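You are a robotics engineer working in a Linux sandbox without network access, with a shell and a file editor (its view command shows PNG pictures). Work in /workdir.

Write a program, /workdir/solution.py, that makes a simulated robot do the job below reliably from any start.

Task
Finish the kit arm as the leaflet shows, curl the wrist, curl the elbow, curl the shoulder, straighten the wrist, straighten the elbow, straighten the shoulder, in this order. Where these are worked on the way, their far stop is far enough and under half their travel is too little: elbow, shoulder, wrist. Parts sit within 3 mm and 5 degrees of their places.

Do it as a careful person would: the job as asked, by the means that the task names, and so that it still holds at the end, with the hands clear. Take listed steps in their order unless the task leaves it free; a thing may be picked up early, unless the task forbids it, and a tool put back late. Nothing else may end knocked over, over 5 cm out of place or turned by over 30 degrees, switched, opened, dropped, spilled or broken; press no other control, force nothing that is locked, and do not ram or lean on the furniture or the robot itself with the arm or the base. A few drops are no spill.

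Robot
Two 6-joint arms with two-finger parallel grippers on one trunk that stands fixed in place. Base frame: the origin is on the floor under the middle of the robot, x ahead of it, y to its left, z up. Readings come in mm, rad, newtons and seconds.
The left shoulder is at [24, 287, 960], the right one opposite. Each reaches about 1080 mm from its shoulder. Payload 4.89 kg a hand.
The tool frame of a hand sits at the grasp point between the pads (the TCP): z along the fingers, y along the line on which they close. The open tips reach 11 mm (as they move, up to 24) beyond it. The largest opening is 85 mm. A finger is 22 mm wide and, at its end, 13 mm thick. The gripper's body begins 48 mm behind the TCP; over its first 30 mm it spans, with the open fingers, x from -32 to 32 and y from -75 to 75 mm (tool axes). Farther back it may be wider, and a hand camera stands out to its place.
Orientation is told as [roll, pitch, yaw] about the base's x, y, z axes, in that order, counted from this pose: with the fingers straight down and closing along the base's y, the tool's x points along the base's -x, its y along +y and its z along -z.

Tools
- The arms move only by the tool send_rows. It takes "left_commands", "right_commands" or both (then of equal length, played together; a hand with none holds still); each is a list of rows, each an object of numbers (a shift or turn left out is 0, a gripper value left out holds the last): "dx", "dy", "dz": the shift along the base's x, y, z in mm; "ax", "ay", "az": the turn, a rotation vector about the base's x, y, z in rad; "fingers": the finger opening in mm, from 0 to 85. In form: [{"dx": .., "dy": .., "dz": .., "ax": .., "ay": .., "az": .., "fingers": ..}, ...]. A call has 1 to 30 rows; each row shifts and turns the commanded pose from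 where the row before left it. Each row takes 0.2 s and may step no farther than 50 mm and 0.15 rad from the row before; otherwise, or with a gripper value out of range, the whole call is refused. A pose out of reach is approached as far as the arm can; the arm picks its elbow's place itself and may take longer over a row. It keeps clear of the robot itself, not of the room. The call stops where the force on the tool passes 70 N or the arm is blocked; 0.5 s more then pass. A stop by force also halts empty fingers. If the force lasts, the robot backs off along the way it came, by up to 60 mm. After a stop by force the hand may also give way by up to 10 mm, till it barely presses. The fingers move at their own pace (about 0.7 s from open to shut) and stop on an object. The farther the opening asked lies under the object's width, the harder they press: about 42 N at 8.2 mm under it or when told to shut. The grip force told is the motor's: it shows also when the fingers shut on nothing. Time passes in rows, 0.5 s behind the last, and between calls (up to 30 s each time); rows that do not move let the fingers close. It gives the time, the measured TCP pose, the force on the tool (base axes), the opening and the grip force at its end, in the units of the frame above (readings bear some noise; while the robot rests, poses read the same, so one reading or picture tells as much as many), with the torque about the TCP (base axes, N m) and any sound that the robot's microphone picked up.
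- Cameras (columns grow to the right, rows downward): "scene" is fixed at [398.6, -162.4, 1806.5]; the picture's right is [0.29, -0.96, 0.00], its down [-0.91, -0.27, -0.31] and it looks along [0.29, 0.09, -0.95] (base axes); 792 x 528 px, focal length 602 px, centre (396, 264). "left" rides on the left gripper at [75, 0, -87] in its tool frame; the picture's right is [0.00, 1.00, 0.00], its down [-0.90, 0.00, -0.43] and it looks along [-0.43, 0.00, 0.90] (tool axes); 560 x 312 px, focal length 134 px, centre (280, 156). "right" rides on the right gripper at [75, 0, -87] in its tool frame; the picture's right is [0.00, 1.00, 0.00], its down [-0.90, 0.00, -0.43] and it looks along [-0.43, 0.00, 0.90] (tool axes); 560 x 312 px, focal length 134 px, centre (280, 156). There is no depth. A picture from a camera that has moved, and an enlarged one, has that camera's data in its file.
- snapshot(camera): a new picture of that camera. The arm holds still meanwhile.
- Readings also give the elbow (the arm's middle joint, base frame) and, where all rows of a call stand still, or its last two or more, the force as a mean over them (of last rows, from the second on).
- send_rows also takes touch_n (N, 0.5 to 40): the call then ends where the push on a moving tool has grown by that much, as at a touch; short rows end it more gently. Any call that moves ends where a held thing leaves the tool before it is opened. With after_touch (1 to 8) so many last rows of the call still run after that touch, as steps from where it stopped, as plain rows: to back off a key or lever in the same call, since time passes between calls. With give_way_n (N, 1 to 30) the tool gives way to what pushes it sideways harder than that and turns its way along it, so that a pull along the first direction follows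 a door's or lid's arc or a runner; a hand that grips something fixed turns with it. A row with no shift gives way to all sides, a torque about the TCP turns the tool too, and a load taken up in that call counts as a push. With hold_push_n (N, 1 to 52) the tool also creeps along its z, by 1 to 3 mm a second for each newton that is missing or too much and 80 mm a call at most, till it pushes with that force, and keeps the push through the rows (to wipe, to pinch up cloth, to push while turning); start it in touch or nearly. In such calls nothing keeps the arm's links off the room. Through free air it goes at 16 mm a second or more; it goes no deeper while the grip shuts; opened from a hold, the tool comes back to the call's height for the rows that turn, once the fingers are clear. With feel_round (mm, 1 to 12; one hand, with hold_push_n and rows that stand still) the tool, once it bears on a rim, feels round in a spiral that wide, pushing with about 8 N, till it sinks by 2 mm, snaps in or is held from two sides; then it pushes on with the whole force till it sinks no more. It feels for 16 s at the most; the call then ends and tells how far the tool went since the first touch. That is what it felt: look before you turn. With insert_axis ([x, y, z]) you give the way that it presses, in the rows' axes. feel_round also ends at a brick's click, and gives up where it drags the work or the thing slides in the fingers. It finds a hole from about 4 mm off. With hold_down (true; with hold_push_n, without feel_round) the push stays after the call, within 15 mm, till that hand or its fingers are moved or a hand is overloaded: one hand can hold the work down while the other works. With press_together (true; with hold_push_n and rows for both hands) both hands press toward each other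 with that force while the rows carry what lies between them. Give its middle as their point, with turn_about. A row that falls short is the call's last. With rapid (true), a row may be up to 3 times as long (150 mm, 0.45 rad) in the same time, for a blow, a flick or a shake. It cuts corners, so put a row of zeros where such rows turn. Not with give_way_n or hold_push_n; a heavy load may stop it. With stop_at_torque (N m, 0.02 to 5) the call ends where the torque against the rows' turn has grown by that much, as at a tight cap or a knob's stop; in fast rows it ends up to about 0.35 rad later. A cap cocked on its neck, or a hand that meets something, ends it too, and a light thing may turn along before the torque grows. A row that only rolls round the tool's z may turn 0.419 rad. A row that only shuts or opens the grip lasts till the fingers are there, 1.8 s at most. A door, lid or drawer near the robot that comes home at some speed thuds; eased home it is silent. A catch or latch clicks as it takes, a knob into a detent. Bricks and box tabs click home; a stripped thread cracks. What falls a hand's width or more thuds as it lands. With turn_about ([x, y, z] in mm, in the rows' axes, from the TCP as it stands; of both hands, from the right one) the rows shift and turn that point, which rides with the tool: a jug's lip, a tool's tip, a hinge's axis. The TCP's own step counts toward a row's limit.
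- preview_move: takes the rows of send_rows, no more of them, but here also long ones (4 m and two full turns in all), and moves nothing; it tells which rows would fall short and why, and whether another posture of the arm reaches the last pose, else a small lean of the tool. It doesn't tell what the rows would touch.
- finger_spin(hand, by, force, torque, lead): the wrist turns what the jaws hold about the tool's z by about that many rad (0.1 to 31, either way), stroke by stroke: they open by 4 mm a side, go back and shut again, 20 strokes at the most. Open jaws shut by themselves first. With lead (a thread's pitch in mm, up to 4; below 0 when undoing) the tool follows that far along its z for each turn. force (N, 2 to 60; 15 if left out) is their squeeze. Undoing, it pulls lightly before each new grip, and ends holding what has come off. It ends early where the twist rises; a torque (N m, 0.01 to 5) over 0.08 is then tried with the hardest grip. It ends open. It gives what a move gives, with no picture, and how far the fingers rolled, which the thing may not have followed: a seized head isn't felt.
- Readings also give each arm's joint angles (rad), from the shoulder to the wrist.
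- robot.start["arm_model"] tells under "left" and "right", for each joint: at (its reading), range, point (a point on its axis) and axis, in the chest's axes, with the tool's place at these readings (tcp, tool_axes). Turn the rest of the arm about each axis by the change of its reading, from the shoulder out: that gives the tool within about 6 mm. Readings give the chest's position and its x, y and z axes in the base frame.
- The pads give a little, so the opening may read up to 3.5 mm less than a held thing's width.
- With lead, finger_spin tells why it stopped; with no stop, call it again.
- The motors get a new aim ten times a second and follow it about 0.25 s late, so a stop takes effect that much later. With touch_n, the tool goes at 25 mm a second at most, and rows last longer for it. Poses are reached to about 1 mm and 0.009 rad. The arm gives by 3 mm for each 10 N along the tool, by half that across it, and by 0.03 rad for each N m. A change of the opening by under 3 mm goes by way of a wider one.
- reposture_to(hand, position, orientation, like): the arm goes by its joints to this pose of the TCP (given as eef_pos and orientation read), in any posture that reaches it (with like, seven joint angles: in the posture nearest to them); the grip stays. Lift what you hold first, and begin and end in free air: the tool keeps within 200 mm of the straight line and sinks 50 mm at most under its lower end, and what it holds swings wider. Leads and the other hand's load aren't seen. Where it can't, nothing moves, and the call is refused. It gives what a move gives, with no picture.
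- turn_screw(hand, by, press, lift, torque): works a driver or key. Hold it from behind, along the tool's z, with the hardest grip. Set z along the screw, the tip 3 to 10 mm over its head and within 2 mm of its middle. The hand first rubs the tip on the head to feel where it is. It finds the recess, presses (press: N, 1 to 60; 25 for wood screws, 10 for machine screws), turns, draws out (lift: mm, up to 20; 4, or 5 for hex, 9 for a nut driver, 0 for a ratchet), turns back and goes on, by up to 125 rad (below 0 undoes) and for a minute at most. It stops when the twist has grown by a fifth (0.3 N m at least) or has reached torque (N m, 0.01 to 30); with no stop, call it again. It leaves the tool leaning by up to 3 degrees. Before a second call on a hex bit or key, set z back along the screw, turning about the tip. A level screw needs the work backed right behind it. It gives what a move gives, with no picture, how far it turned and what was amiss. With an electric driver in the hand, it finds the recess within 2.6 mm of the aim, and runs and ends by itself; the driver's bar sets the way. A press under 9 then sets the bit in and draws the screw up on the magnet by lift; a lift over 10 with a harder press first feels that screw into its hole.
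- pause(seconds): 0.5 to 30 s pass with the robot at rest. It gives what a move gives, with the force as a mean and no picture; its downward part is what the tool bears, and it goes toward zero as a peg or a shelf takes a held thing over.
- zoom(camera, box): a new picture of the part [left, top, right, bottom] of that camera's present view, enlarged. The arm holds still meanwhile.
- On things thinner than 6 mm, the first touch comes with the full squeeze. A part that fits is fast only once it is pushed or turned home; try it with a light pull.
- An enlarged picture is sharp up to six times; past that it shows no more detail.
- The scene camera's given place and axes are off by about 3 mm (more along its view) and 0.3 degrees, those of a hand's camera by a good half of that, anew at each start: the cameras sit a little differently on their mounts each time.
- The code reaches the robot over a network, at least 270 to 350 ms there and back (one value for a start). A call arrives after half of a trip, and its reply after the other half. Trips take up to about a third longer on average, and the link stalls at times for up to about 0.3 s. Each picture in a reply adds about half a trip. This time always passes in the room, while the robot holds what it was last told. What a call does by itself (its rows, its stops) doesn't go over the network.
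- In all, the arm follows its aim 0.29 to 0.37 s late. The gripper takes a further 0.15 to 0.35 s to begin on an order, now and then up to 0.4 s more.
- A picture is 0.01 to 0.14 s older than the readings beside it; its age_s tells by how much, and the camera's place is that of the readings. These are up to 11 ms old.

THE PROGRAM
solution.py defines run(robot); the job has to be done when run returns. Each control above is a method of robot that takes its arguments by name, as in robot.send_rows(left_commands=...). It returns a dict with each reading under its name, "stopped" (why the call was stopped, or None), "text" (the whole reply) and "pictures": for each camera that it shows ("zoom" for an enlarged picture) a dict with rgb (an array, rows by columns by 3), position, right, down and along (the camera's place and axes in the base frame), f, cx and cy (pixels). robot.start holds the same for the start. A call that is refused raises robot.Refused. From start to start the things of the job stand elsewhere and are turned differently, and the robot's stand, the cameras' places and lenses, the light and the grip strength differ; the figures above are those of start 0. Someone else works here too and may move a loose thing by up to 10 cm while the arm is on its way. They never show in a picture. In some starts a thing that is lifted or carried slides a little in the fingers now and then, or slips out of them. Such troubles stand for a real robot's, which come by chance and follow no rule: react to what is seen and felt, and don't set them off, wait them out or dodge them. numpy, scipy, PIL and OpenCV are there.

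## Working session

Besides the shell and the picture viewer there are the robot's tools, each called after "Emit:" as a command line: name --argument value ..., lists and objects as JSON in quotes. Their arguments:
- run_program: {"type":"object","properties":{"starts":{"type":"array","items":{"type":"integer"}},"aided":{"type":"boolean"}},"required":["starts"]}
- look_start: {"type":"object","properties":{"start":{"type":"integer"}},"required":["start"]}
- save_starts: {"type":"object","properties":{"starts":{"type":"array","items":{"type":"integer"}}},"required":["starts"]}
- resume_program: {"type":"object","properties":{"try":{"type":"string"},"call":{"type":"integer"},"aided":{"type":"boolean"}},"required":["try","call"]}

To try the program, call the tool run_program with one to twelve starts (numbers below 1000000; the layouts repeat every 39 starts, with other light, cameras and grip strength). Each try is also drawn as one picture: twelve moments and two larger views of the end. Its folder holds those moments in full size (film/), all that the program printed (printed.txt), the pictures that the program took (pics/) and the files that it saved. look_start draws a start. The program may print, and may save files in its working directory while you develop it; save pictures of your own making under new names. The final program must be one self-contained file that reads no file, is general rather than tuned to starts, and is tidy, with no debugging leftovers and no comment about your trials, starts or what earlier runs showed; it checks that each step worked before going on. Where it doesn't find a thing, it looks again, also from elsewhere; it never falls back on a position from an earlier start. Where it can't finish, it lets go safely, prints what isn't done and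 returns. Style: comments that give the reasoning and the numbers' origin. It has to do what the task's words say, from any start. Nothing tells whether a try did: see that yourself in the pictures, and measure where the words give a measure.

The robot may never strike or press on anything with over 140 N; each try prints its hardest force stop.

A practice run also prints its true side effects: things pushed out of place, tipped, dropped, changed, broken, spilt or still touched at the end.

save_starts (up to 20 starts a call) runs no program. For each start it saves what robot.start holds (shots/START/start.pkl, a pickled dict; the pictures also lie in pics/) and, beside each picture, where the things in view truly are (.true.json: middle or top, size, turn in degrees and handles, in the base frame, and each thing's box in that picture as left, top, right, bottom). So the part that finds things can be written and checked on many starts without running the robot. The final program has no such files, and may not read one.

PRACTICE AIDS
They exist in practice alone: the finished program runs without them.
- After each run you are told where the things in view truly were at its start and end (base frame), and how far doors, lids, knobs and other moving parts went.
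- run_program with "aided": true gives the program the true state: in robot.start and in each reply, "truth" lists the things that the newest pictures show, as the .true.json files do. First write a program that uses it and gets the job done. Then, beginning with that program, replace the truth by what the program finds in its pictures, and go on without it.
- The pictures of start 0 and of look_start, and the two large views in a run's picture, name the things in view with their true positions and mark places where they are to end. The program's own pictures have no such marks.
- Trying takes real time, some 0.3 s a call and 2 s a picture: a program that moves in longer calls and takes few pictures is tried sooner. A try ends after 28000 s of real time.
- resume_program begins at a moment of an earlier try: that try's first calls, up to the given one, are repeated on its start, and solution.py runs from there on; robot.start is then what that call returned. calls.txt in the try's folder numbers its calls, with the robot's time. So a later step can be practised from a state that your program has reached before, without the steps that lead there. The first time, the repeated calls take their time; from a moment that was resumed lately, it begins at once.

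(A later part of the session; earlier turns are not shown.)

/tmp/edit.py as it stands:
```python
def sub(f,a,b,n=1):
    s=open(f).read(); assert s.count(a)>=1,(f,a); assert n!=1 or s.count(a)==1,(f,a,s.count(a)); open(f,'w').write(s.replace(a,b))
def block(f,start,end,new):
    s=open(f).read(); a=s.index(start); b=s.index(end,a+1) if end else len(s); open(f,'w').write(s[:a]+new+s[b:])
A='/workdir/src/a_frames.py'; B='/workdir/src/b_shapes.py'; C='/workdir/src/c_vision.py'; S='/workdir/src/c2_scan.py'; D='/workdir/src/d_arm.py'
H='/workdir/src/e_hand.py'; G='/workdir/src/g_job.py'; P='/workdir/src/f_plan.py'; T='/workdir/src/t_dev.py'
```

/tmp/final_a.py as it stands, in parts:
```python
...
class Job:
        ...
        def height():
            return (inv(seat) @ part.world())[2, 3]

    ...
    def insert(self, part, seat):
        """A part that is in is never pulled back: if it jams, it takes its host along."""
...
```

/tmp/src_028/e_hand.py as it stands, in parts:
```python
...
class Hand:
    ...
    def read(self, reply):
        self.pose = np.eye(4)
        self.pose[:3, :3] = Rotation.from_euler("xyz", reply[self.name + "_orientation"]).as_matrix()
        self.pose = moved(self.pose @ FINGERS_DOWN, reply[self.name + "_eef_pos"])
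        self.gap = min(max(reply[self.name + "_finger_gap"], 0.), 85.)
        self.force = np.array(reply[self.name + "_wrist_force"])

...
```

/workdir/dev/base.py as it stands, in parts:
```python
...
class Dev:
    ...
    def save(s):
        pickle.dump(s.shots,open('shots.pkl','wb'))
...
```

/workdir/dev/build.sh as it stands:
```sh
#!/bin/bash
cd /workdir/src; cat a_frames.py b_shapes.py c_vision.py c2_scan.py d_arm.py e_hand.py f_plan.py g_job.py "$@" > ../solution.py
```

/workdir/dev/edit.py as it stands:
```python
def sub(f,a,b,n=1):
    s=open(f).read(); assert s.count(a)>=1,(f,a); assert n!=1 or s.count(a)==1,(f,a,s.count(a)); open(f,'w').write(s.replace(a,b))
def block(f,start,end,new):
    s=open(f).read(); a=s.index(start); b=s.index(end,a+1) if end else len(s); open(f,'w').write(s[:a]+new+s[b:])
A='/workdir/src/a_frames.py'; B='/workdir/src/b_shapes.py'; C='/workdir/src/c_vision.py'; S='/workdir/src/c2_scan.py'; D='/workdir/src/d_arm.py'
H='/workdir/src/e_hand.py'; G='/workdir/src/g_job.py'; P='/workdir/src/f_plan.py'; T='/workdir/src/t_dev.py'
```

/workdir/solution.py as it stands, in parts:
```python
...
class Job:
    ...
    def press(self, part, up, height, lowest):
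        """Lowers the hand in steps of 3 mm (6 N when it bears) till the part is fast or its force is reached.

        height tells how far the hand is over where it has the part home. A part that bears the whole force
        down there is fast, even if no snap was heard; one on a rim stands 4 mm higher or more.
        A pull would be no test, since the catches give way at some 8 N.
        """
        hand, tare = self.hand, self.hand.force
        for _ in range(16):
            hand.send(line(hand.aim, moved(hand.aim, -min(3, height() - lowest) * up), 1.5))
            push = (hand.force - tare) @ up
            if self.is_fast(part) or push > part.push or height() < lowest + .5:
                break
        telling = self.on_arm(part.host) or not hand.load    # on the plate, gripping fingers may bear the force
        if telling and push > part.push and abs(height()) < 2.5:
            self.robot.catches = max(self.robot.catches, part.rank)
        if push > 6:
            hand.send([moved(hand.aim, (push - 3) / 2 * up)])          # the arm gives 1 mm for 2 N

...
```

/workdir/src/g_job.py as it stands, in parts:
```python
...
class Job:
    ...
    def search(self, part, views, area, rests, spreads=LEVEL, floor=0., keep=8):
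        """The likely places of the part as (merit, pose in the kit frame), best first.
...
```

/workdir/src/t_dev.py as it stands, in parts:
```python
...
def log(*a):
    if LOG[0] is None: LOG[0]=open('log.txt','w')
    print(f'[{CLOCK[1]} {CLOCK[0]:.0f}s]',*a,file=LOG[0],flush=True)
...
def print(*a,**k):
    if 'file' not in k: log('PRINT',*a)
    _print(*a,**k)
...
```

```bash
cd /workdir; cat > dev/z9.py <<'E'
import re,glob
for f in sorted(glob.glob('runs/0[123]*/log.txt')):
    L=open(f).read().split('\n')
    for i,l in enumerate(L):
        m=re.search(r'lower_in (claw servo|claw) ->  (True|False) at (\S+) (\S+) (\S+)',l)
        if not m: continue
        deaf=any('DEAF' in x for x in L[max(0,i-8):i])
        if m[2]=='True' and not deaf: continue
        rows=[]
        j=i-1
        while j>0 and ('    .' in L[j] or 'DEAF' in L[j]):
            r=re.search(r'\[([-\d.]+), ([-\d.]+), ([-\d.]+)\] F \[([-\d.]+), ([-\d.]+), ([-\d.]+)\]',L[j])
            if r: rows.append([float(x) for x in r.groups()])
            j-=1
        rows=rows[::-1][-7:]
        h=float(m[5]); z0=rows[-1][2]
        ang=''
        for x in L[i:i+30]:
            a=re.search(r'measure_arm ->  (angles .*?) share',x)
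            if a: ang=a[1];break
        print(f.split('/')[1],m[1],m[2],'D' if deaf else ' ',m[3],m[4],' '.join(f'{r[2]-z0+h:.1f}:{r[5]:.0f}' for r in rows), ang if m[2]=='False' else '')
E
python3 dev/z9.py
```

```text
018_start12 claw servo False   -1.8 0.6 14.3:-0 11.0:0 8.6:0 8.2:6 8.1:11 7.9:17 8.2:5 
018_start12 claw servo False   -2.0 -0.1 13.9:0 11.2:-1 8.5:3 8.3:9 8.1:13 7.9:20 8.2:3 
020_start95 claw False   0.6 0.6 12.4:0 9.4:0 6.6:1 6.2:6 5.4:9 5.0:16 5.4:3 
020_start95 claw False   1.0 0.3 12.0:-0 8.9:-1 6.2:-0 5.6:6 5.2:9 4.8:15 5.1:5 
020_start95 claw False   -0.3 -0.1 11.8:-0 8.9:-1 5.8:-0 5.5:4 4.7:10 4.5:15 4.9:3 angles -0.0/0.0 0.2/0.0 13.4/14.0
024_start28 claw False   1.1 0.3 12.4:-0 9.2:1 6.4:1 6.0:6 5.3:9 4.8:16 5.2:3 
024_start28 claw False   1.0 -0.1 8.9:-0 6.4:-1 5.3:4 5.0:11 4.8:13 4.1:18 4.7:6 angles -0.2/0.0 0.4/0.0 12.2/12.7
025_start237 claw False   3.3 0.7 12.0:-0 8.9:-1 7.0:2 6.8:6 6.6:11 6.5:16 6.7:8 angles -0.2/0.0 0.2/-0.0 0.1/-0.0
025_start243 claw False   5.7 -0.3 14.6:-0 12.7:0 8.5:-1 7.1:2 6.8:8 6.7:15 7.0:2 angles -0.0/-0.0 -0.0/-0.0 0.1/-0.0
025_start245 claw servo False   -2.4 -1.3 13.6:0 11.7:-2 9.5:3 9.2:9 9.1:14 8.9:18 9.3:7 angles -0.1/0.0 0.1/0.0 -0.0/0.0
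025_start245 claw False   6.4 0.4 9.3:-0 8.0:1 7.5:7 7.2:12 7.1:14 6.9:21 7.3:7 angles -0.1/-0.0 -0.0/-0.0 0.2/-0.0
025_start251 claw servo False   -4.1 0.1 14.1:0 10.9:1 8.9:4 8.8:7 8.7:10 8.0:16 8.1:6 angles -0.2/0.0 -0.0/-0.0 0.4/-0.0
025_start261 claw False   5.5 -0.1 12.0:-1 9.3:0 7.6:3 7.3:8 6.6:13 4.2:13 4.0:2 angles -0.1/-0.0 0.1/-0.0 0.1/-0.0
025_start262 claw False   -1.9 0.8 12.5:0 8.3:-0 6.8:3 6.4:8 6.1:12 5.1:16 5.4:6 angles -0.1/0.0 0.1/0.0 7.0/7.1
027_start313 claw False   0.9 -0.1 11.7:0 8.5:-0 6.3:-0 5.7:6 4.8:12 4.5:17 4.9:4 angles -0.1/0.0 0.1/0.0 5.8/5.7Traceback (most recent call last):
  File "/workdir/dev/z9.py", line 16, in <module>
    h=float(m[5]); z0=rows[-1][2]
                      ~~~~^^^^
IndexError: list index out of range
```

```bash
cd /workdir; sed -i 's/        h=float(m\[5\]); z0/        if not rows: continue\n        h=float(m[5]); z0/' dev/z9.py; python3 dev/z9.py | tail -n +15
```

```text
027_start313 claw False   0.9 -0.1 11.7:0 8.5:-0 6.3:-0 5.7:6 4.8:12 4.5:17 4.9:4 angles -0.1/0.0 0.1/0.0 5.8/5.7
030_start74 claw False   0.3 0.1 15.3:-1 11.9:0 9.0:-1 6.9:1 6.6:8 6.4:15 6.6:3 angles -0.0/0.0 -0.0/0.0 0.2/0.0
031_start341 claw servo True D 0.5 -0.2 4.7:-0 1.9:1 0.0:3 -0.9:6 -0.9:12 -0.9:18 -0.9:4 
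031_start341 claw False   2.0 0.1 11.8:-0 7.9:0 6.2:2 6.0:6 5.1:12 4.7:17 5.1:4 angles -0.1/0.0 0.1/0.0 4.7/4.8
031_start341 claw True D 1.0 -0.1 6.4:2 2.6:-0 0.8:2 -0.1:6 -0.2:13 -0.2:20 -0.2:1 
031_start342 claw servo True D 0.2 -0.5 6.3:-1 2.3:-0 0.0:2 -1.1:5 -1.1:11 -1.1:16 -1.1:4 
031_start342 claw True D 0.9 0.1 7.1:-0 5.1:4 0.7:0 -0.8:5 -0.8:10 -0.8:16 -0.8:2 
031_start343 claw servo True D -0.9 -1.1 1.8:0 0.1:2 -0.8:7 -0.8:12 -0.8:14 -0.8:19 -0.8:9 
031_start343 claw True D -0.2 0.7 5.5:0 3.3:0 0.8:1 -0.2:6 -0.2:10 -0.2:16 -0.2:6 
031_start344 claw servo True D 1.5 -0.1 6.7:4 1.1:0 -0.7:3 -1.8:7 -1.8:12 -1.8:17 -1.7:4 
031_start344 claw True D -0.4 0.2 8.5:0 6.3:1 5.2:7 0.5:3 -0.5:8 -0.5:14 -0.5:5 
031_start345 claw servo True D 0.4 0.3 4.8:-0 1.8:0 -0.4:1 -1.5:6 -1.5:12 -1.6:18 -1.6:4 
031_start345 claw True D 2.9 0.1 5.9:3 4.9:4 -0.6:1 -0.7:6 -0.7:12 -0.8:18 -0.8:5 
031_start346 claw servo True D 0.2 0.3 9.0:-0 4.6:-1 1.2:-1 -0.3:2 -0.3:9 -0.4:15 -0.4:4 
031_start346 claw False   2.7 -0.5 9.0:0 6.4:2 5.8:4 4.9:9 4.5:13 3.3:17 3.3:4 angles -0.2/0.0 0.2/0.0 8.2/8.2
031_start346 claw True D 1.3 0.3 6.3:0 5.6:6 1.3:1 -0.4:4 -0.4:10 -0.5:17 -0.5:2 
```

```bash
cd /workdir; grep -n "def plan_push" -A22 src/f_plan.py; grep -n "def tip_reach" -A6 src/*.py; python3 - <<'E'
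import re,glob
for f in sorted(glob.glob('runs/031*/log.txt')):
    L=open(f).read().split('\n')
    kit=None
    for i,l in enumerate(L):
        m=re.search(r'survey ->  kit (\S+) (\S+) (\S+)',l)
        if m: kit=float(m[3])
        m=re.search(r'push_home (.*) ->',l)
        if m:
            rows=[]
            for x in L[i-22:i]:
                r=re.search(r'\[([-\d.]+), ([-\d.]+), ([-\d.]+)\] F \[([-\d.]+), ([-\d.]+), ([-\d.]+)\]',x)
                if r and float(r[6])>4: rows.append(f'{float(r[3])-kit:.1f}:{float(r[6]):.0f}')
            print(f.split('/')[1],m[1],*rows)
E
```

```text
188:def plan_push(hands, part, things):
189-    """The best way to set the finger tips on top of a part, one toward each of its ends; or None."""
190-    (height, gap), options = part.top, []
191-    for (cost, hand), side, tilt in itertools.product(hands, (-1, 1), range(-40, 41, 10)):
192-        # Tilted tips bear with their round corners: 5 mm in radius, and 6 mm off the tool's axis.
193-        pose = (shift(z=height + 5) @ turn(z=side * math.pi / 2) @ turn(y=tilt * DEG) @ FINGERS_DOWN
194-                @ shift(6 * np.sign(tilt), 0, 5 - tip_reach(gap)))
195-        tool = part.world() @ pose
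196-        if clearance(hand, [tool, *line(tool, tool @ BACK, 8)], 30, things).min() > 2:
197-            room = joint_room(posture(hand.side, tool)[0])[0]
198-            options.append((cost + abs(tilt) / 25 + 5 * max(.3 - room, 0), Grip(hand, pose, gap, 30)))
199-    return min(options, key=lambda option: option[0])[1] if options else None
200-
201-
202-def plan_bend(hands, link, goal, things):
203-    """The best grip for turning a link toward the goal angle, with the angle that it gets to; or None.
204-
205-    Pads on the link's front and back steer its angle best. Pads on its sides let it swivel by a few
206-    degrees, but that grip can come from above where the other would bring the wrist down to the table.
207-    """
208-    start = link.angle
209-    angles = np.linspace(start, goal, math.ceil(abs(goal - start) / (7 * DEG)) + 1)
210-    others = [thing for thing in things if thing is not link]
src/d_arm.py:14:def tip_reach(gap):
src/d_arm.py-15-    """How far the finger tips stand beyond the TCP: they swing on 57.5 mm links, 11 mm when open."""
src/d_arm.py-16-    return math.sqrt(57.5 ** 2 - (gap / 2 - 5.7) ** 2) - 33
src/d_arm.py-17-
src/d_arm.py-18-
src/d_arm.py-19-def posture(side, poses):
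src/d_arm.py-20-    """Joint angles and the centres of the arm's balls at each tool pose (side: left 1, right -1).
031_start341 servo board 35.0:17 35.0:26 54.6:5 54.6:11 54.5:17 54.4:24 54.4:29
031_start341 receiver 53.8:22 53.6:27 65.6:4 64.5:8 63.4:13 63.3:19 63.2:27
031_start342 servo board 35.7:9 35.6:17 35.4:25 54.4:9 54.3:17 54.3:20 54.2:27
031_start342 receiver 53.4:21 53.3:27 65.1:6 63.5:9 63.1:14 63.0:20 62.4:25 62.6:4
031_start343 servo board 36.0:15 36.0:20 35.9:26 36.0:4 54.4:6 54.4:12 54.3:15 54.3:22 54.2:27 54.4:5
031_start343 receiver 53.8:24 64.4:6 63.2:10 63.1:16 63.0:22 62.9:28
031_start344 servo board 35.5:5 54.1:6 54.0:12 54.0:17 53.9:24 53.9:31
031_start344 receiver 53.6:22 53.3:27 63.5:8 63.2:14 63.0:20 62.9:22 62.8:29
031_start345 servo board 53.6:9 53.5:18 53.5:23 53.4:32
031_start345 receiver 53.5:13 53.1:20 53.0:26 63.2:6 62.8:13 62.6:18 62.5:26
031_start346 servo board 29.4:18 28.7:18 54.3:9 54.2:15 54.2:23 54.1:30
031_start346 receiver 53.8:18 53.5:20 53.3:29 64.5:4 63.1:10 63.0:16 62.8:24
```

```bash
cd /workdir; python3 - <<'E'
import sys
sys.path.insert(0,'/workdir/dev')
from edit import *
sub(G,'''        height tells how far the hand is over where it has the part home. A part that bears the whole force
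        down there is fast, even if no snap was heard; one on a rim stands 4 mm higher or more.
        A pull would be no test, since the catches give way at some 8 N.
''','''        height tells how far the hand is over where it has the part home. A part that bears the whole force
        down there, less the 1 mm that the pads give, is fast even if no snap was heard; on a rim it would
        stand 4 mm higher or more. A pull is no test, since the catches give way at some 8 N.
''')
sub(G,"if telling and push > part.push and abs(height()) < 2.5:","if telling and push > part.push and -3 < height() < 1:")
E
dev/build.sh; awk '{ if (length($0)>125) print FILENAME": "FNR" "length($0) }' solution.py; python3 -c "import ast;ast.parse(open('solution.py').read())"; python3 -m pyflakes solution.py 2>&1 | head; rm -rf __pycache__; wc solution.py; md5sum solution.py; cp solution.py /tmp/final_b.py; rm -rf /tmp/src_032; cp -r src /tmp/src_032; diff /tmp/final_a.py solution.py; ls runs | sed 's/.*start//' | sort -n | uniq | tail -20 | tr '\n' ' '
```

```text
python3.13: No module named pyflakes
 1816 13051 99557 solution.py
cb6c4ee8d0a17fd09cd17f544612c1ee  solution.py
1550d1549
<         seated = part.in_seat()
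1552d1550
<         held_down = bool(stopped) and seated and hand.holds()          # it withstands a light pull
1554c1552
<             self.robot.catches = part.rank if held_down else min(self.robot.catches, part.rank - 1)
---
>             self.robot.catches = min(self.robot.catches, part.rank - 1)
1557,1559c1555,1556
<             part.attach(part.host if held_down else self.kit)
<             part.known = held_down
<             raise Trouble(f"the {part.name} did not come up")
---
>             part.known = False
>             raise Trouble(f"the {part.name} did not come up: {stopped}")
1577,1580c1574,1581
<     def press(self, part, up, depth):
<         """Lowers the hand in steps of 3 mm (6 N when it bears) till the part is fast or its force is reached."""
<         hand = self.hand
<         tare, lowest = hand.force, hand.pose[:3, 3] @ up - depth
---
>     def press(self, part, up, height, lowest):
>         """Lowers the hand in steps of 3 mm (6 N when it bears) till the part is fast or its force is reached.
> 
>         height tells how far the hand is over where it has the part home. A part that bears the whole force
>         down there, less the 1 mm that the pads give, is fast even if no snap was heard; on a rim it would
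>         stand 4 mm higher or more. A pull is no test, since the catches give way at some 8 N.
>         """
>         hand, tare = self.hand, self.hand.force
1582c1583
<             hand.send(line(hand.aim, moved(hand.aim, -min(3, hand.pose[:3, 3] @ up - lowest) * up), 1.5))
---
>             hand.send(line(hand.aim, moved(hand.aim, -min(3, height() - lowest) * up), 1.5))
1584c1585
<             if self.is_fast(part) or push > part.push or hand.pose[:3, 3] @ up < lowest + .5:
---
>             if self.is_fast(part) or push > part.push or height() < lowest + .5:
1585a1587,1589
>         telling = self.on_arm(part.host) or not hand.load    # on the plate, gripping fingers may bear the force
>         if telling and push > part.push and -3 < height() < 1:
>             self.robot.catches = max(self.robot.catches, part.rank)
1594,1595c1598,1599
<         hand, up, lowest = self.hand, seat[:3, 2], -8 if part.rank else -part.spare
<         self.press(part, up, height() - lowest)
---
>         hand, up = self.hand, seat[:3, 2]
>         self.press(part, up, height, -8 if part.rank else -part.spare)
1643c1647
<         above = moved(part.world() @ grip.pose, 6 * up)
---
>         above, home = moved(part.world() @ grip.pose, 6 * up), part.host.world() @ part.seats[0] @ grip.pose
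1646c1650
<         self.press(part, up, 14)
---
>         self.press(part, up, lambda: (hand.pose - home)[:3, 3] @ up, -8)
1780c1784
<         """Measures the kit's arm, and puts back any joint that has been pushed out of line."""
---
>         """Measures the kit's arm, and puts back the joints that keep the claw off its place, the worst first."""
1782,1784c1786,1790
<         for link in reversed(self.links):
<             if link.angle > 1.6 * DEG:               # three times the error of measuring
<                 self.bend(link, 0.)
---
>         for _ in self.links:
>             # The claw's middle lies so many mm over the pivots. Of the 3 mm allowed, 0.4 are left for errors.
>             leans = np.multiply([link.angle for link in self.links], (216, 131, 61))
>             if leans.sum() > 2.6:
>                 self.bend(self.links[leans.argmax()], 0.)
289 313 314 315 317 320 321 323 326 329 330 332 335 338 341 342 343 344 345 346 
```

Emit:
run_program --starts '[400,401,402,403,404,405,406,407,408,409,410,411]'

```text
start 400: the program ran to its end; ended at 583 s after 263 calls; force stops 0; side effects: none; picture: runs/032_start400/film.png
truly, at the start (base frame, mm): green battery pack middle [388.0, 43.0, 751.0], turned -108.0 degrees; black servo board middle [356.0, 197.0, 751.0], turned 15.0 degrees; red receiver stick middle [355.0, -109.0, 750.0], turned 175.0 degrees; purple claw servo middle [535.0, -87.0, 759.0], turned -14.0 degrees; white claw middle [405.0, -152.0, 768.0], turned -142.0 degrees; wrist middle [508.0, 50.0, 997.0], turned to 0.0 degrees (shut 0.0, open 50.0); elbow middle [508.0, 50.0, 948.0], turned to 0.0 degrees (shut 0.0, open 80.0); shoulder middle [508.0, 50.0, 872.0], turned to 0.0 degrees (shut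 0.0, open 30.0)
truly, at the end (base frame, mm): green battery pack middle [548.0, 155.0, 757.0], turned 90.0 degrees; black servo board middle [473.0, 155.0, 763.0], turned -90.0 degrees; red receiver stick middle [473.0, 149.0, 774.0], turned 90.0 degrees; purple claw servo middle [508.0, 49.0, 1015.0], turned -90.0 degrees; white claw middle [508.0, 49.0, 1043.0], turned 90.0 degrees; wrist middle [508.0, 50.0, 997.0], turned to 0.9 degrees (shut 0.0, open 50.0); elbow middle [508.0, 50.0, 948.0], turned to 0.0 degrees (shut 0.0, open 80.0); shoulder middle [508.0, 50.0, 872.0], turned to 0.0 degrees (shut 0.0, open 30.0)
truly, parts that move: wrist turns from 0 (shut) to 50 (open) degrees: 0 at the start, 0 to 50 on the way, 0.9 at the end; elbow turns from 0 (shut) to 80 (open) degrees: 0 at the start, 0 to 80 on the way, 0 at the end; shoulder turns from 0 (shut) to 30 (open) degrees: 0 at the start, 0 to 30 on the way, 0 at the end
done

start 401: the program ran to its end; ended at 601 s after 259 calls; force stops 0; side effects: none; picture: runs/032_start401/film.png
truly, at the start (base frame, mm): green battery pack middle [720.0, 67.0, 751.0], turned -67.0 degrees; black servo board middle [975.0, 105.0, 751.0], turned -5.0 degrees; red receiver stick middle [668.0, -184.0, 751.0], turned 12.0 degrees; purple claw servo middle [616.0, -51.0, 758.0], turned 151.0 degrees; white claw middle [669.0, -18.0, 768.0], turned 176.0 degrees; wrist middle [819.0, -41.0, 997.0], turned to 0.0 degrees (shut 0.0, open 50.0); elbow middle [819.0, -41.0, 948.0], turned to 0.0 degrees (shut 0.0, open 80.0); shoulder middle [819.0, -41.0, 872.0], turned to 0.0 degrees (shut 0.0, open 30.0)
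truly, at the end (base frame, mm): green battery pack middle [922.0, 5.0, 757.0], turned -135.0 degrees; black servo board middle [868.0, 58.0, 763.0], turned -135.0 degrees; red receiver stick middle [864.0, 54.0, 774.0], turned 45.0 degrees; purple claw servo middle [818.0, -42.0, 1015.0], turned -135.0 degrees; white claw middle [818.0, -42.0, 1043.0], turned -135.0 degrees; wrist middle [819.0, -41.0, 997.0], turned to 0.9 degrees (shut 0.0, open 50.0); elbow middle [819.0, -41.0, 948.0], turned to 0.0 degrees (shut 0.0, open 80.0); shoulder middle [819.0, -41.0, 872.0], turned to 0.0 degrees (shut 0.0, open 30.0)
truly, parts that move: wrist turns from 0 (shut) to 50 (open) degrees: 0 at the start, 0 to 50 on the way, 0.9 at the end; elbow turns from 0 (shut) to 80 (open) degrees: 0 at the start, 0 to 80 on the way, 0 at the end; shoulder turns from 0 (shut) to 30 (open) degrees: 0 at the start, 0 to 30 on the way, 0 at the end
done

start 402: the program ran to its end; ended at 521 s after 231 calls; force stops 0; side effects: none; picture: runs/032_start402/film.png
truly, at the start (base frame, mm): green battery pack middle [517.0, 83.0, 751.0], turned -150.0 degrees; black servo board middle [508.0, 194.0, 751.0], turned 120.0 degrees; red receiver stick middle [483.0, -47.0, 750.0], turned 65.0 degrees; purple claw servo middle [619.0, -159.0, 759.0], turned 32.0 degrees; white claw middle [534.0, -43.0, 768.0], turned -27.0 degrees; wrist middle [658.0, 0.0, 997.0], turned to 0.0 degrees (shut 0.0, open 50.0); elbow middle [658.0, 0.0, 948.0], turned to 0.0 degrees (shut 0.0, open 80.0); shoulder middle [658.0, 0.0, 872.0], turned to 0.0 degrees (shut 0.0, open 30.0); flanged rod bearing middle [563.0, 291.0, 760.0], turned -90.0 degrees
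truly, at the end (base frame, mm): green battery pack middle [697.0, 105.0, 757.0], turned 90.0 degrees; black servo board middle [623.0, 105.0, 763.0], turned -90.0 degrees; red receiver stick middle [623.0, 99.0, 775.0], turned 90.0 degrees; purple claw servo middle [658.0, -1.0, 1015.0], turned 90.0 degrees; white claw middle [658.0, -1.0, 1043.0], turned -90.0 degrees; wrist middle [658.0, 0.0, 997.0], turned to 1.0 degrees (shut 0.0, open 50.0); elbow middle [658.0, 0.0, 948.0], turned to -0.0 degrees (shut 0.0, open 80.0); shoulder middle [658.0, 0.0, 872.0], turned to -0.0 degrees (shut 0.0, open 30.0)
truly, parts that move: wrist turns from 0 (shut) to 50 (open) degrees: 0 at the start, 0 to 50 on the way, 1 at the end; elbow turns from 0 (shut) to 80 (open) degrees: 0 at the start, 0 to 80 on the way, -0 at the end; shoulder turns from 0 (shut) to 30 (open) degrees: 0 at the start, 0 to 30 on the way, -0 at the end
done

start 403: the program ran to its end; ended at 554 s after 258 calls; force stops 0; side effects: none; picture: runs/032_start403/film.png
truly, at the start (base frame, mm): green battery pack middle [676.0, 93.0, 751.0], turned 112.0 degrees; black servo board middle [895.0, 129.0, 751.0], turned 141.0 degrees; red receiver stick middle [622.0, -205.0, 751.0], turned -17.0 degrees; purple claw servo middle [637.0, 27.0, 758.0], turned -73.0 degrees; white claw middle [537.0, -13.0, 768.0], turned 48.0 degrees; wrist middle [748.0, -41.0, 997.0], turned to 0.0 degrees (shut 0.0, open 50.0); elbow middle [748.0, -41.0, 948.0], turned to 0.0 degrees (shut 0.0, open 80.0); shoulder middle [748.0, -41.0, 872.0], turned to 0.0 degrees (shut 0.0, open 30.0)
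truly, at the end (base frame, mm): green battery pack middle [851.0, 4.0, 757.0], turned 45.0 degrees; black servo board middle [798.0, 58.0, 763.0], turned -135.0 degrees; red receiver stick middle [794.0, 54.0, 774.0], turned -136.0 degrees; purple claw servo middle [748.0, -42.0, 1015.0], turned 45.0 degrees; white claw middle [747.0, -42.0, 1043.0], turned 45.0 degrees; wrist middle [748.0, -41.0, 997.0], turned to 1.0 degrees (shut 0.0, open 50.0); elbow middle [748.0, -41.0, 948.0], turned to 0.1 degrees (shut 0.0, open 80.0); shoulder middle [748.0, -41.0, 872.0], turned to -0.0 degrees (shut 0.0, open 30.0)
truly, parts that move: wrist turns from 0 (shut) to 50 (open) degrees: 0 at the start, 0 to 50 on the way, 1 at the end; elbow turns from 0 (shut) to 80 (open) degrees: 0 at the start, 0 to 80 on the way, 0.1 at the end; shoulder turns from 0 (shut) to 30 (open) degrees: 0 at the start, 0 to 30 on the way, -0 at the end
done

start 404: the program ran to its end; ended at 782 s after 315 calls; force stops 0; side effects: none; picture: runs/032_start404/film.png
truly, at the start (base frame, mm): green battery pack middle [488.0, 137.0, 751.0], turned 109.0 degrees; black servo board middle [584.0, 246.0, 751.0], turned -93.0 degrees; red receiver stick middle [737.0, 258.0, 750.0], turned -121.0 degrees; purple claw servo middle [390.0, 10.0, 758.0], turned -19.0 degrees; white claw middle [431.0, 60.0, 768.0], turned 30.0 degrees; wrist middle [642.0, 65.0, 997.0], turned to 0.0 degrees (shut 0.0, open 50.0); elbow middle [642.0, 65.0, 948.0], turned to 0.0 degrees (shut 0.0, open 80.0); shoulder middle [642.0, 65.0, 872.0], turned to 0.0 degrees (shut 0.0, open 30.0); kit arm leaflet middle [767.0, -106.0, 875.0], turned -139.0 degrees; black bump stop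 middle [738.0, 380.0, 750.0], turned -135.0 degrees
truly, at the end (base frame, mm): green battery pack middle [745.0, 111.0, 757.0], turned -135.0 degrees; black servo board middle [692.0, 164.0, 763.0], turned -135.0 degrees; red receiver stick middle [688.0, 160.0, 775.0], turned 45.0 degrees; purple claw servo middle [642.0, 64.0, 1015.0], turned 45.0 degrees; white claw middle [641.0, 64.0, 1043.0], turned 45.0 degrees; wrist middle [642.0, 65.0, 997.0], turned to 0.9 degrees (shut 0.0, open 50.0); elbow middle [642.0, 65.0, 948.0], turned to 0.1 degrees (shut 0.0, open 80.0); shoulder middle [642.0, 65.0, 872.0], turned to 0.0 degrees (shut 0.0, open 30.0)
truly, parts that move: wrist turns from 0 (shut) to 50 (open) degrees: 0 at the start, 0 to 50 on the way, 0.9 at the end; elbow turns from 0 (shut) to 80 (open) degrees: 0 at the start, 0 to 80 on the way, 0.1 at the end; shoulder turns from 0 (shut) to 30 (open) degrees: 0 at the start, 0 to 30 on the way, 0 at the end
the fingers did not close on the battery
the claw is no longer where it was
the claw does not go in
done

start 405: the program ran to its end; ended at 497 s after 229 calls; force stops 0; side effects: none; picture: runs/032_start405/film.png
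truly, at the start (base frame, mm): green battery pack middle [580.0, -48.0, 751.0], turned 165.0 degrees; black servo board middle [594.0, 179.0, 751.0], turned -3.0 degrees; red receiver stick middle [656.0, 157.0, 750.0], turned -90.0 degrees; purple claw servo middle [608.0, -252.0, 758.0], turned 97.0 degrees; white claw middle [558.0, -119.0, 768.0], turned -62.0 degrees; wrist middle [708.0, -50.0, 997.0], turned to 0.0 degrees (shut 0.0, open 50.0); elbow middle [708.0, -50.0, 948.0], turned to 0.0 degrees (shut 0.0, open 80.0); shoulder middle [708.0, -50.0, 872.0], turned to 0.0 degrees (shut 0.0, open 30.0); black bump stop middle [553.0, 241.0, 750.0], turned -90.0 degrees
truly, at the end (base frame, mm): green battery pack middle [748.0, 55.0, 757.0], turned 90.0 degrees; black servo board middle [673.0, 55.0, 763.0], turned -90.0 degrees; red receiver stick middle [673.0, 49.0, 774.0], turned -90.0 degrees; purple claw servo middle [708.0, -51.0, 1015.0], turned 90.0 degrees; white claw middle [708.0, -51.0, 1043.0], turned 90.0 degrees; wrist middle [708.0, -51.0, 997.0], turned to 0.9 degrees (shut 0.0, open 50.0); elbow middle [708.0, -50.0, 948.0], turned to 0.2 degrees (shut 0.0, open 80.0); shoulder middle [708.0, -50.0, 872.0], turned to 0.0 degrees (shut 0.0, open 30.0)
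truly, parts that move: wrist turns from 0 (shut) to 50 (open) degrees: 0 at the start, 0 to 50 on the way, 0.9 at the end; elbow turns from 0 (shut) to 80 (open) degrees: 0 at the start, 0 to 80 on the way, 0.2 at the end; shoulder turns from 0 (shut) to 30 (open) degrees: 0 at the start, 0 to 30 on the way, 0 at the end
done

start 406: the program ran to its end; ended at 496 s after 229 calls; force stops 0; side effects: none; picture: runs/032_start406/film.png
truly, at the start (base frame, mm): green battery pack middle [610.0, -59.0, 751.0], turned 16.0 degrees; black servo board middle [866.0, 200.0, 751.0], turned -95.0 degrees; red receiver stick middle [692.0, 7.0, 750.0], turned 99.0 degrees; purple claw servo middle [753.0, 18.0, 758.0], turned 36.0 degrees; white claw middle [782.0, 141.0, 768.0], turned 58.0 degrees; wrist middle [819.0, -41.0, 997.0], turned to 0.0 degrees (shut 0.0, open 50.0); elbow middle [819.0, -41.0, 948.0], turned to 0.0 degrees (shut 0.0, open 80.0); shoulder middle [819.0, -41.0, 872.0], turned to 0.0 degrees (shut 0.0, open 30.0)
truly, at the end (base frame, mm): green battery pack middle [922.0, 5.0, 757.0], turned -135.0 degrees; black servo board middle [868.0, 58.0, 763.0], turned -135.0 degrees; red receiver stick middle [864.0, 54.0, 775.0], turned 45.0 degrees; purple claw servo middle [818.0, -42.0, 1015.0], turned 45.0 degrees; white claw middle [818.0, -42.0, 1043.0], turned 45.0 degrees; wrist middle [819.0, -41.0, 997.0], turned to 1.1 degrees (shut 0.0, open 50.0); elbow middle [819.0, -41.0, 948.0], turned to 0.1 degrees (shut 0.0, open 80.0); shoulder middle [819.0, -41.0, 872.0], turned to 0.0 degrees (shut 0.0, open 30.0)
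truly, parts that move: wrist turns from 0 (shut) to 50 (open) degrees: 0 at the start, 0 to 50 on the way, 1.1 at the end; elbow turns from 0 (shut) to 80 (open) degrees: 0 at the start, 0 to 80 on the way, 0.1 at the end; shoulder turns from 0 (shut) to 30 (open) degrees: 0 at the start, 0 to 30 on the way, 0 at the end
done

start 407: the program ran to its end; ended at 558 s after 239 calls; force stops 0; side effects: none; picture: runs/032_start407/film.png
truly, at the start (base frame, mm): green battery pack middle [563.0, -161.0, 751.0], turned 36.0 degrees; black servo board middle [570.0, 104.0, 751.0], turned 129.0 degrees; red receiver stick middle [741.0, -277.0, 751.0], turned 169.0 degrees; purple claw servo middle [558.0, -233.0, 758.0], turned 108.0 degrees; white claw middle [735.0, -229.0, 769.0], turned -91.0 degrees; wrist middle [708.0, -50.0, 997.0], turned to 0.0 degrees (shut 0.0, open 50.0); elbow middle [708.0, -50.0, 948.0], turned to 0.0 degrees (shut 0.0, open 80.0); shoulder middle [708.0, -50.0, 872.0], turned to 0.0 degrees (shut 0.0, open 30.0)
truly, at the end (base frame, mm): green battery pack middle [748.0, 54.0, 757.0], turned -90.0 degrees; black servo board middle [673.0, 55.0, 763.0], turned -90.0 degrees; red receiver stick middle [673.0, 49.0, 774.0], turned 90.0 degrees; purple claw servo middle [708.0, -51.0, 1015.0], turned -90.0 degrees; white claw middle [708.0, -51.0, 1043.0], turned 90.0 degrees; wrist middle [708.0, -50.0, 997.0], turned to 1.0 degrees (shut 0.0, open 50.0); elbow middle [708.0, -50.0, 948.0], turned to 0.0 degrees (shut 0.0, open 80.0); shoulder middle [708.0, -50.0, 872.0], turned to 0.0 degrees (shut 0.0, open 30.0)
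truly, parts that move: wrist turns from 0 (shut) to 50 (open) degrees: 0 at the start, 0 to 50 on the way, 1 at the end; elbow turns from 0 (shut) to 80 (open) degrees: 0 at the start, 0 to 80 on the way, 0 at the end; shoulder turns from 0 (shut) to 30 (open) degrees: 0 at the start, 0 to 30 on the way, 0 at the end
done

start 408: the program ran to its end; ended at 512 s after 230 calls; force stops 0; side effects: none; picture: runs/032_start408/film.png
truly, at the start (base frame, mm): green battery pack middle [476.0, 25.0, 751.0], turned 17.0 degrees; black servo board middle [653.0, 167.0, 751.0], turned -129.0 degrees; red receiver stick middle [540.0, 123.0, 750.0], turned -32.0 degrees; purple claw servo middle [488.0, -105.0, 759.0], turned 0.0 degrees; white claw middle [393.0, -76.0, 768.0], turned -108.0 degrees; wrist middle [607.0, -41.0, 997.0], turned to 0.0 degrees (shut 0.0, open 50.0); elbow middle [607.0, -41.0, 948.0], turned to 0.0 degrees (shut 0.0, open 80.0); shoulder middle [607.0, -41.0, 872.0], turned to 0.0 degrees (shut 0.0, open 30.0); kit arm leaflet middle [740.0, -220.0, 875.0], turned -136.0 degrees
truly, at the end (base frame, mm): green battery pack middle [710.0, 5.0, 757.0], turned -135.0 degrees; black servo board middle [656.0, 58.0, 763.0], turned -135.0 degrees; red receiver stick middle [652.0, 54.0, 774.0], turned -135.0 degrees; purple claw servo middle [606.0, -42.0, 1015.0], turned -135.0 degrees; white claw middle [606.0, -42.0, 1043.0], turned 45.0 degrees; wrist middle [606.0, -41.0, 997.0], turned to 0.9 degrees (shut 0.0, open 50.0); elbow middle [607.0, -41.0, 948.0], turned to 0.2 degrees (shut 0.0, open 80.0); shoulder middle [607.0, -41.0, 872.0], turned to 0.0 degrees (shut 0.0, open 30.0)
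truly, parts that move: wrist turns from 0 (shut) to 50 (open) degrees: 0 at the start, 0 to 50 on the way, 0.9 at the end; elbow turns from 0 (shut) to 80 (open) degrees: 0 at the start, 0 to 80 on the way, 0.2 at the end; shoulder turns from 0 (shut) to 30 (open) degrees: 0 at the start, 0 to 30 on the way, 0 at the end
done

start 409: the program ran to its end; ended at 655 s after 267 calls; force stops 0; side effects: none; picture: runs/032_start409/film.png
truly, at the start (base frame, mm): green battery pack middle [391.0, 79.0, 751.0], turned -100.0 degrees; black servo board middle [423.0, 225.0, 751.0], turned 178.0 degrees; red receiver stick middle [446.0, -122.0, 750.0], turned -53.0 degrees; purple claw servo middle [570.0, -226.0, 759.0], turned 107.0 degrees; white claw middle [495.0, -246.0, 769.0], turned -23.0 degrees; wrist middle [558.0, 0.0, 997.0], turned to 0.0 degrees (shut 0.0, open 50.0); elbow middle [558.0, 0.0, 948.0], turned to 0.0 degrees (shut 0.0, open 80.0); shoulder middle [558.0, 0.0, 872.0], turned to 0.0 degrees (shut 0.0, open 30.0)
truly, at the end (base frame, mm): green battery pack middle [598.0, 105.0, 757.0], turned 90.0 degrees; black servo board middle [523.0, 105.0, 763.0], turned -90.0 degrees; red receiver stick middle [523.0, 99.0, 774.0], turned -90.0 degrees; purple claw servo middle [558.0, -1.0, 1015.0], turned -90.0 degrees; white claw middle [558.0, -1.0, 1043.0], turned 90.0 degrees; wrist middle [558.0, 0.0, 997.0], turned to 0.9 degrees (shut 0.0, open 50.0); elbow middle [558.0, 0.0, 948.0], turned to 0.1 degrees (shut 0.0, open 80.0); shoulder middle [558.0, 0.0, 872.0], turned to 0.0 degrees (shut 0.0, open 30.0)
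truly, parts that move: wrist turns from 0 (shut) to 50 (open) degrees: 0 at the start, 0 to 50 on the way, 0.9 at the end; elbow turns from 0 (shut) to 80 (open) degrees: 0 at the start, 0 to 80 on the way, 0.1 at the end; shoulder turns from 0 (shut) to 30 (open) degrees: 0 at the start, 0 to 30 on the way, 0 at the end
the battery is no longer where it was
the left hand was stopped: stopped in row 15 (left hand): the held thing left the tool; the commanded pose is now the measured one
done

start 410: the program ran to its end; ended at 619 s after 267 calls; force stops 0; side effects: none; picture: runs/032_start410/film.png
truly, at the start (base frame, mm): green battery pack middle [396.0, 2.0, 751.0], turned 137.0 degrees; black servo board middle [655.0, 284.0, 751.0], turned 11.0 degrees; red receiver stick middle [495.0, -37.0, 751.0], turned 64.0 degrees; purple claw servo middle [319.0, -18.0, 758.0], turned 146.0 degrees; white claw middle [457.0, -129.0, 769.0], turned 106.0 degrees; wrist middle [607.0, 30.0, 997.0], turned to 0.0 degrees (shut 0.0, open 50.0); elbow middle [607.0, 30.0, 948.0], turned to 0.0 degrees (shut 0.0, open 80.0); shoulder middle [607.0, 30.0, 872.0], turned to 0.0 degrees (shut 0.0, open 30.0)
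truly, at the end (base frame, mm): green battery pack middle [709.0, 76.0, 757.0], turned 45.0 degrees; black servo board middle [656.0, 129.0, 763.0], turned -135.0 degrees; red receiver stick middle [652.0, 125.0, 774.0], turned 45.0 degrees; purple claw servo middle [606.0, 29.0, 1015.0], turned 45.0 degrees; white claw middle [606.0, 29.0, 1043.0], turned 45.0 degrees; wrist middle [606.0, 29.0, 997.0], turned to 0.9 degrees (shut 0.0, open 50.0); elbow middle [607.0, 30.0, 948.0], turned to 0.1 degrees (shut 0.0, open 80.0); shoulder middle [607.0, 30.0, 872.0], turned to 0.0 degrees (shut 0.0, open 30.0)
truly, parts that move: wrist turns from 0 (shut) to 50 (open) degrees: 0 at the start, 0 to 50 on the way, 0.9 at the end; elbow turns from 0 (shut) to 80 (open) degrees: 0 at the start, 0 to 80 on the way, 0.1 at the end; shoulder turns from 0 (shut) to 30 (open) degrees: 0 at the start, 0 to 30 on the way, 0 at the end
the claw servo does not hang in the fingers as it should
the claw does not go in
done

start 411: the program ran to its end; ended at 464 s after 220 calls; force stops 0; side effects: none; picture: runs/032_start411/film.png
truly, at the start (base frame, mm): green battery pack middle [578.0, 82.0, 751.0], turned -122.0 degrees; black servo board middle [694.0, 160.0, 751.0], turned -22.0 degrees; red receiver stick middle [494.0, -14.0, 750.0], turned -116.0 degrees; purple claw servo middle [725.0, 93.0, 758.0], turned 99.0 degrees; white claw middle [494.0, -88.0, 768.0], turned -56.0 degrees; wrist middle [642.0, -76.0, 997.0], turned to 0.0 degrees (shut 0.0, open 50.0); elbow middle [642.0, -76.0, 948.0], turned to 0.0 degrees (shut 0.0, open 80.0); shoulder middle [642.0, -76.0, 872.0], turned to 0.0 degrees (shut 0.0, open 30.0)
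truly, at the end (base frame, mm): green battery pack middle [744.0, -31.0, 757.0], turned -135.0 degrees; black servo board middle [691.0, 22.0, 763.0], turned -135.0 degrees; red receiver stick middle [687.0, 18.0, 775.0], turned 45.0 degrees; purple claw servo middle [642.0, -77.0, 1015.0], turned 45.0 degrees; white claw middle [641.0, -77.0, 1043.0], turned 45.0 degrees; wrist middle [642.0, -77.0, 997.0], turned to 0.9 degrees (shut 0.0, open 50.0); elbow middle [642.0, -76.0, 948.0], turned to 0.1 degrees (shut 0.0, open 80.0); shoulder middle [642.0, -76.0, 872.0], turned to 0.0 degrees (shut 0.0, open 30.0)
truly, parts that move: wrist turns from 0 (shut) to 50 (open) degrees: 0 at the start, 0 to 50 on the way, 0.9 at the end; elbow turns from 0 (shut) to 80 (open) degrees: 0 at the start, 0 to 80 on the way, 0.1 at the end; shoulder turns from 0 (shut) to 30 (open) degrees: 0 at the start, 0 to 30 on the way, 0 at the end
done
```

```bash
cd /workdir; ls runs/032_start410 runs/032_start410/film; python3 - <<'E'
from PIL import Image
import glob
im=Image.open('runs/032_start400/film.png'); print(im.size)
E
for s in 400 401 402 403 404 405 406 407 408 409 410 411; do cmp runs/032_start$s/solution.py solution.py; done; cat dev/sheet.py
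```

```text
runs/032_start410:
calls.txt
film
film.png
pics
printed.txt
solution.py

runs/032_start410/film:
00_0s.png
01_43s.png
02_73s.png
03_95s.png
04_123s.png
05_157s.png
06_202s.png
07_262s.png
08_329s.png
09_408s.png
10_508s.png
11_619s.png
(1280, 1000)
import sys,glob
from PIL import Image,ImageDraw
rows=[a.split(':') for a in sys.argv[1:]]
W=Image.new('RGB',(1600,185*len(rows)))
for r,(d,ns) in enumerate(rows):
    for k,n in enumerate(ns.split(',')):
        i=Image.open(f'/workdir/runs/{d}/pics/{int(n):03d}_zoom.png').convert('RGB'); i.thumbnail((320,183))
        ImageDraw.Draw(i).text((2,2),d[-7:]+' '+n,fill='yellow'); W.paste(i,(k*320,r*185))
W.save('/tmp/m.png')
```

View /workdir/runs/032_start410/film.png

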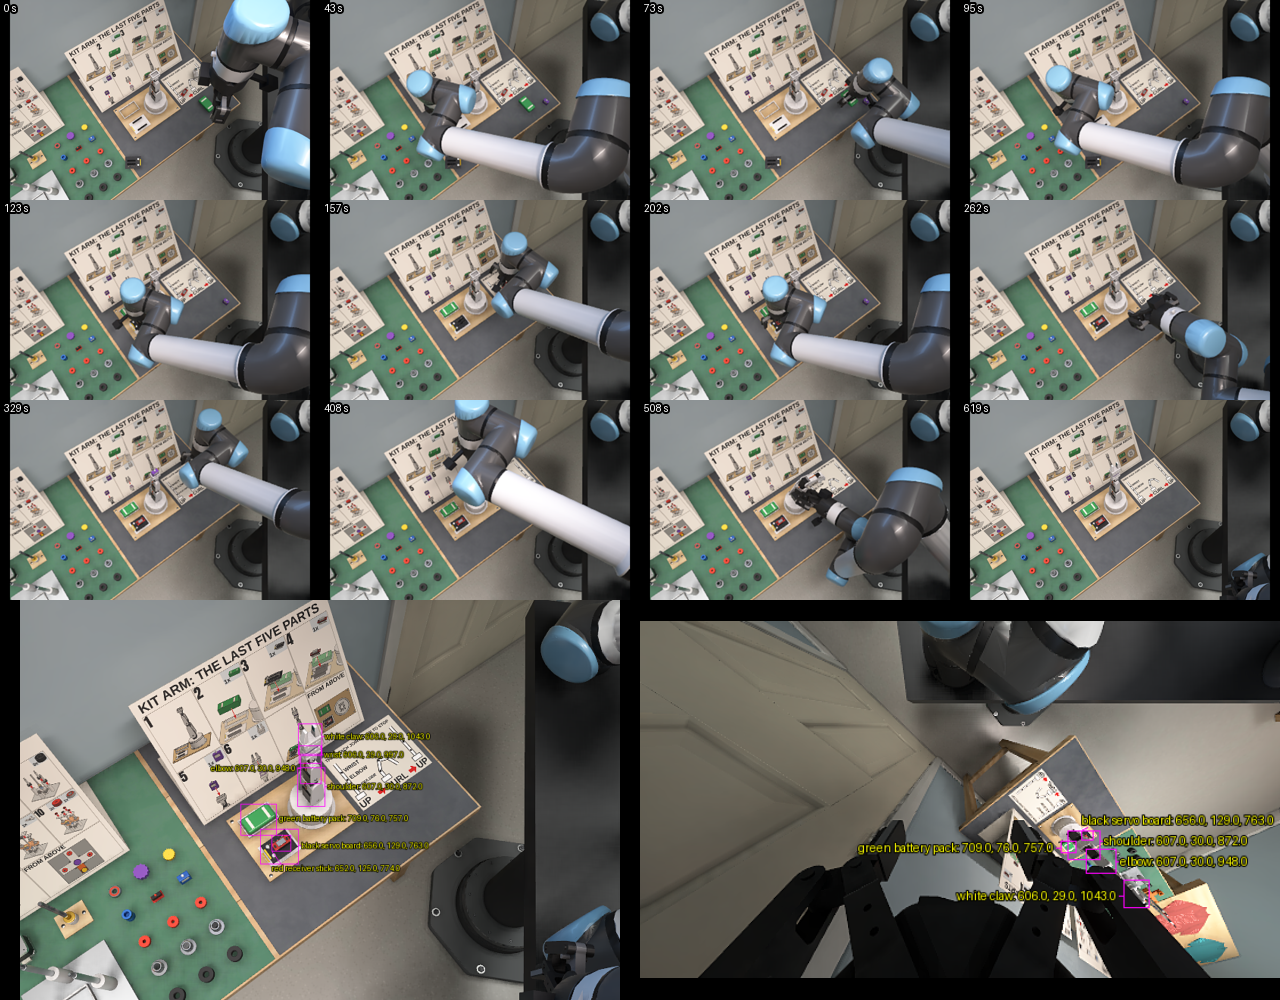

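```bash
cd /workdir; python3 - <<'E'
from PIL import Image, ImageDraw
import glob
starts=range(400,412)
W=Image.new('RGB',(1600,4*330))
for i,s in enumerate(starts):
    z=sorted(glob.glob(f'runs/032_start{s}/pics/*_zoom.png'))
    x0,y0=(i%3)*533,(i//3)*330
    for k,f in enumerate([z[-6],z[-5],z[-2],z[-1]]):
        im=Image.open(f).convert('RGB'); im.thumbnail((264,163))
        ImageDraw.Draw(im).text((2,2),f'{s} {f[-12:-9]}',fill='yellow')
        W.paste(im,(x0+(k%2)*266,y0+(k//2)*165))
W.save('/tmp/ends.png')
E
for s in 404 409 410; do echo == $s; cat runs/032_start$s/printed.txt; done; sed -n 95,150p runs/032_start410/calls.txt | tr '\n' ';'; ls runs/032_start410/pics | grep png | tr '\n' ' '
```

```text
== 404
the fingers did not close on the battery
the claw is no longer where it was
the claw does not go in
done
== 409
the battery is no longer where it was
the left hand was stopped: stopped in row 15 (left hand): the held thing left the tool; the commanded pose is now the measured one
done
== 410
the claw servo does not hang in the fingers as it should
the claw does not go in
done
95 208.0 s send_rows;96 210.2 s send_rows;97 210.6 s zoom;98 220.8 s send_rows;99 222.0 s send_rows;100 222.3 s zoom;101 226.3 s send_rows;102 227.6 s send_rows;103 228.8 s send_rows;104 230.0 s send_rows;105 231.2 s send_rows;106 233.5 s send_rows;107 237.2 s send_rows;108 242.2 s send_rows;109 242.5 s zoom;110 244.6 s send_rows;111 248.9 s send_rows;112 250.9 s send_rows;113 254.3 s send_rows;114 256.4 s send_rows;115 258.2 s send_rows;116 262.3 s send_rows;117 262.7 s zoom;118 263.2 s zoom;119 271.2 s send_rows;120 271.5 s zoom;121 274.6 s send_rows;122 275.0 s zoom;123 278.9 s send_rows;124 280.1 s send_rows;125 281.4 s send_rows;126 283.6 s send_rows;127 287.2 s send_rows;128 291.6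 s send_rows;129 292.0 s zoom;130 294.1 s send_rows;131 295.3 s send_rows;132 297.0 s send_rows;133 298.6 s send_rows;134 300.2 s send_rows;135 301.9 s send_rows;136 303.5 s send_rows;137 305.1 s send_rows;138 306.4 s send_rows;139 308.8 s send_rows;140 310.6 s send_rows;141 311.0 s zoom;142 317.4 s send_rows;143 317.8 s zoom;144 322.3 s send_rows;145 323.6 s send_rows;146 325.6 s send_rows;147 329.2 s send_rows;148 333.8 s send_rows;149 334.2 s zoom;150 336.4 s send_rows;000_left.png 000_right.png 000_scene.png 001_zoom.png 002_zoom.png 006_zoom.png 007_zoom.png 008_zoom.png 010_zoom.png 011_zoom.png 012_zoom.png 013_zoom.png 014_zoom.png 017_zoom.png 018_zoom.png 021_zoom.png 022_zoom.png 025_zoom.png 026_zoom.png 029_zoom.png 040_zoom.png 052_zoom.png 056_zoom.png 068_zoom.png 080_zoom.png 082_zoom.png 092_zoom.png 106_zoom.png 110_zoom.png 121_zoom.png 125_zoom.png 135_zoom.png 145_zoom.png 146_zoom.png 148_zoom.png 150_zoom.png 158_zoom.png 172_zoom.png 174_zoom.png 181_zoom.png 201_zoom.png 202_zoom.png 204_zoom.png 213_zoom.png 227_zoom.png 229_zoom.png 230_zoom.png 231_zoom.png 234_zoom.png 235_zoom.png 236_zoom.png 246_zoom.png 247_zoom.png 258_zoom.png 259_zoom.png 269_zoom.png 270_zoom.png 279_zoom.png 280_zoom.png 289_zoom.png 290_zoom.png 300_zoom.png 301_zoom.png 303_zoom.png 304_zoom.png 305_zoom.png 307_zoom.png 308_zoom.png 309_zoom.png 
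```

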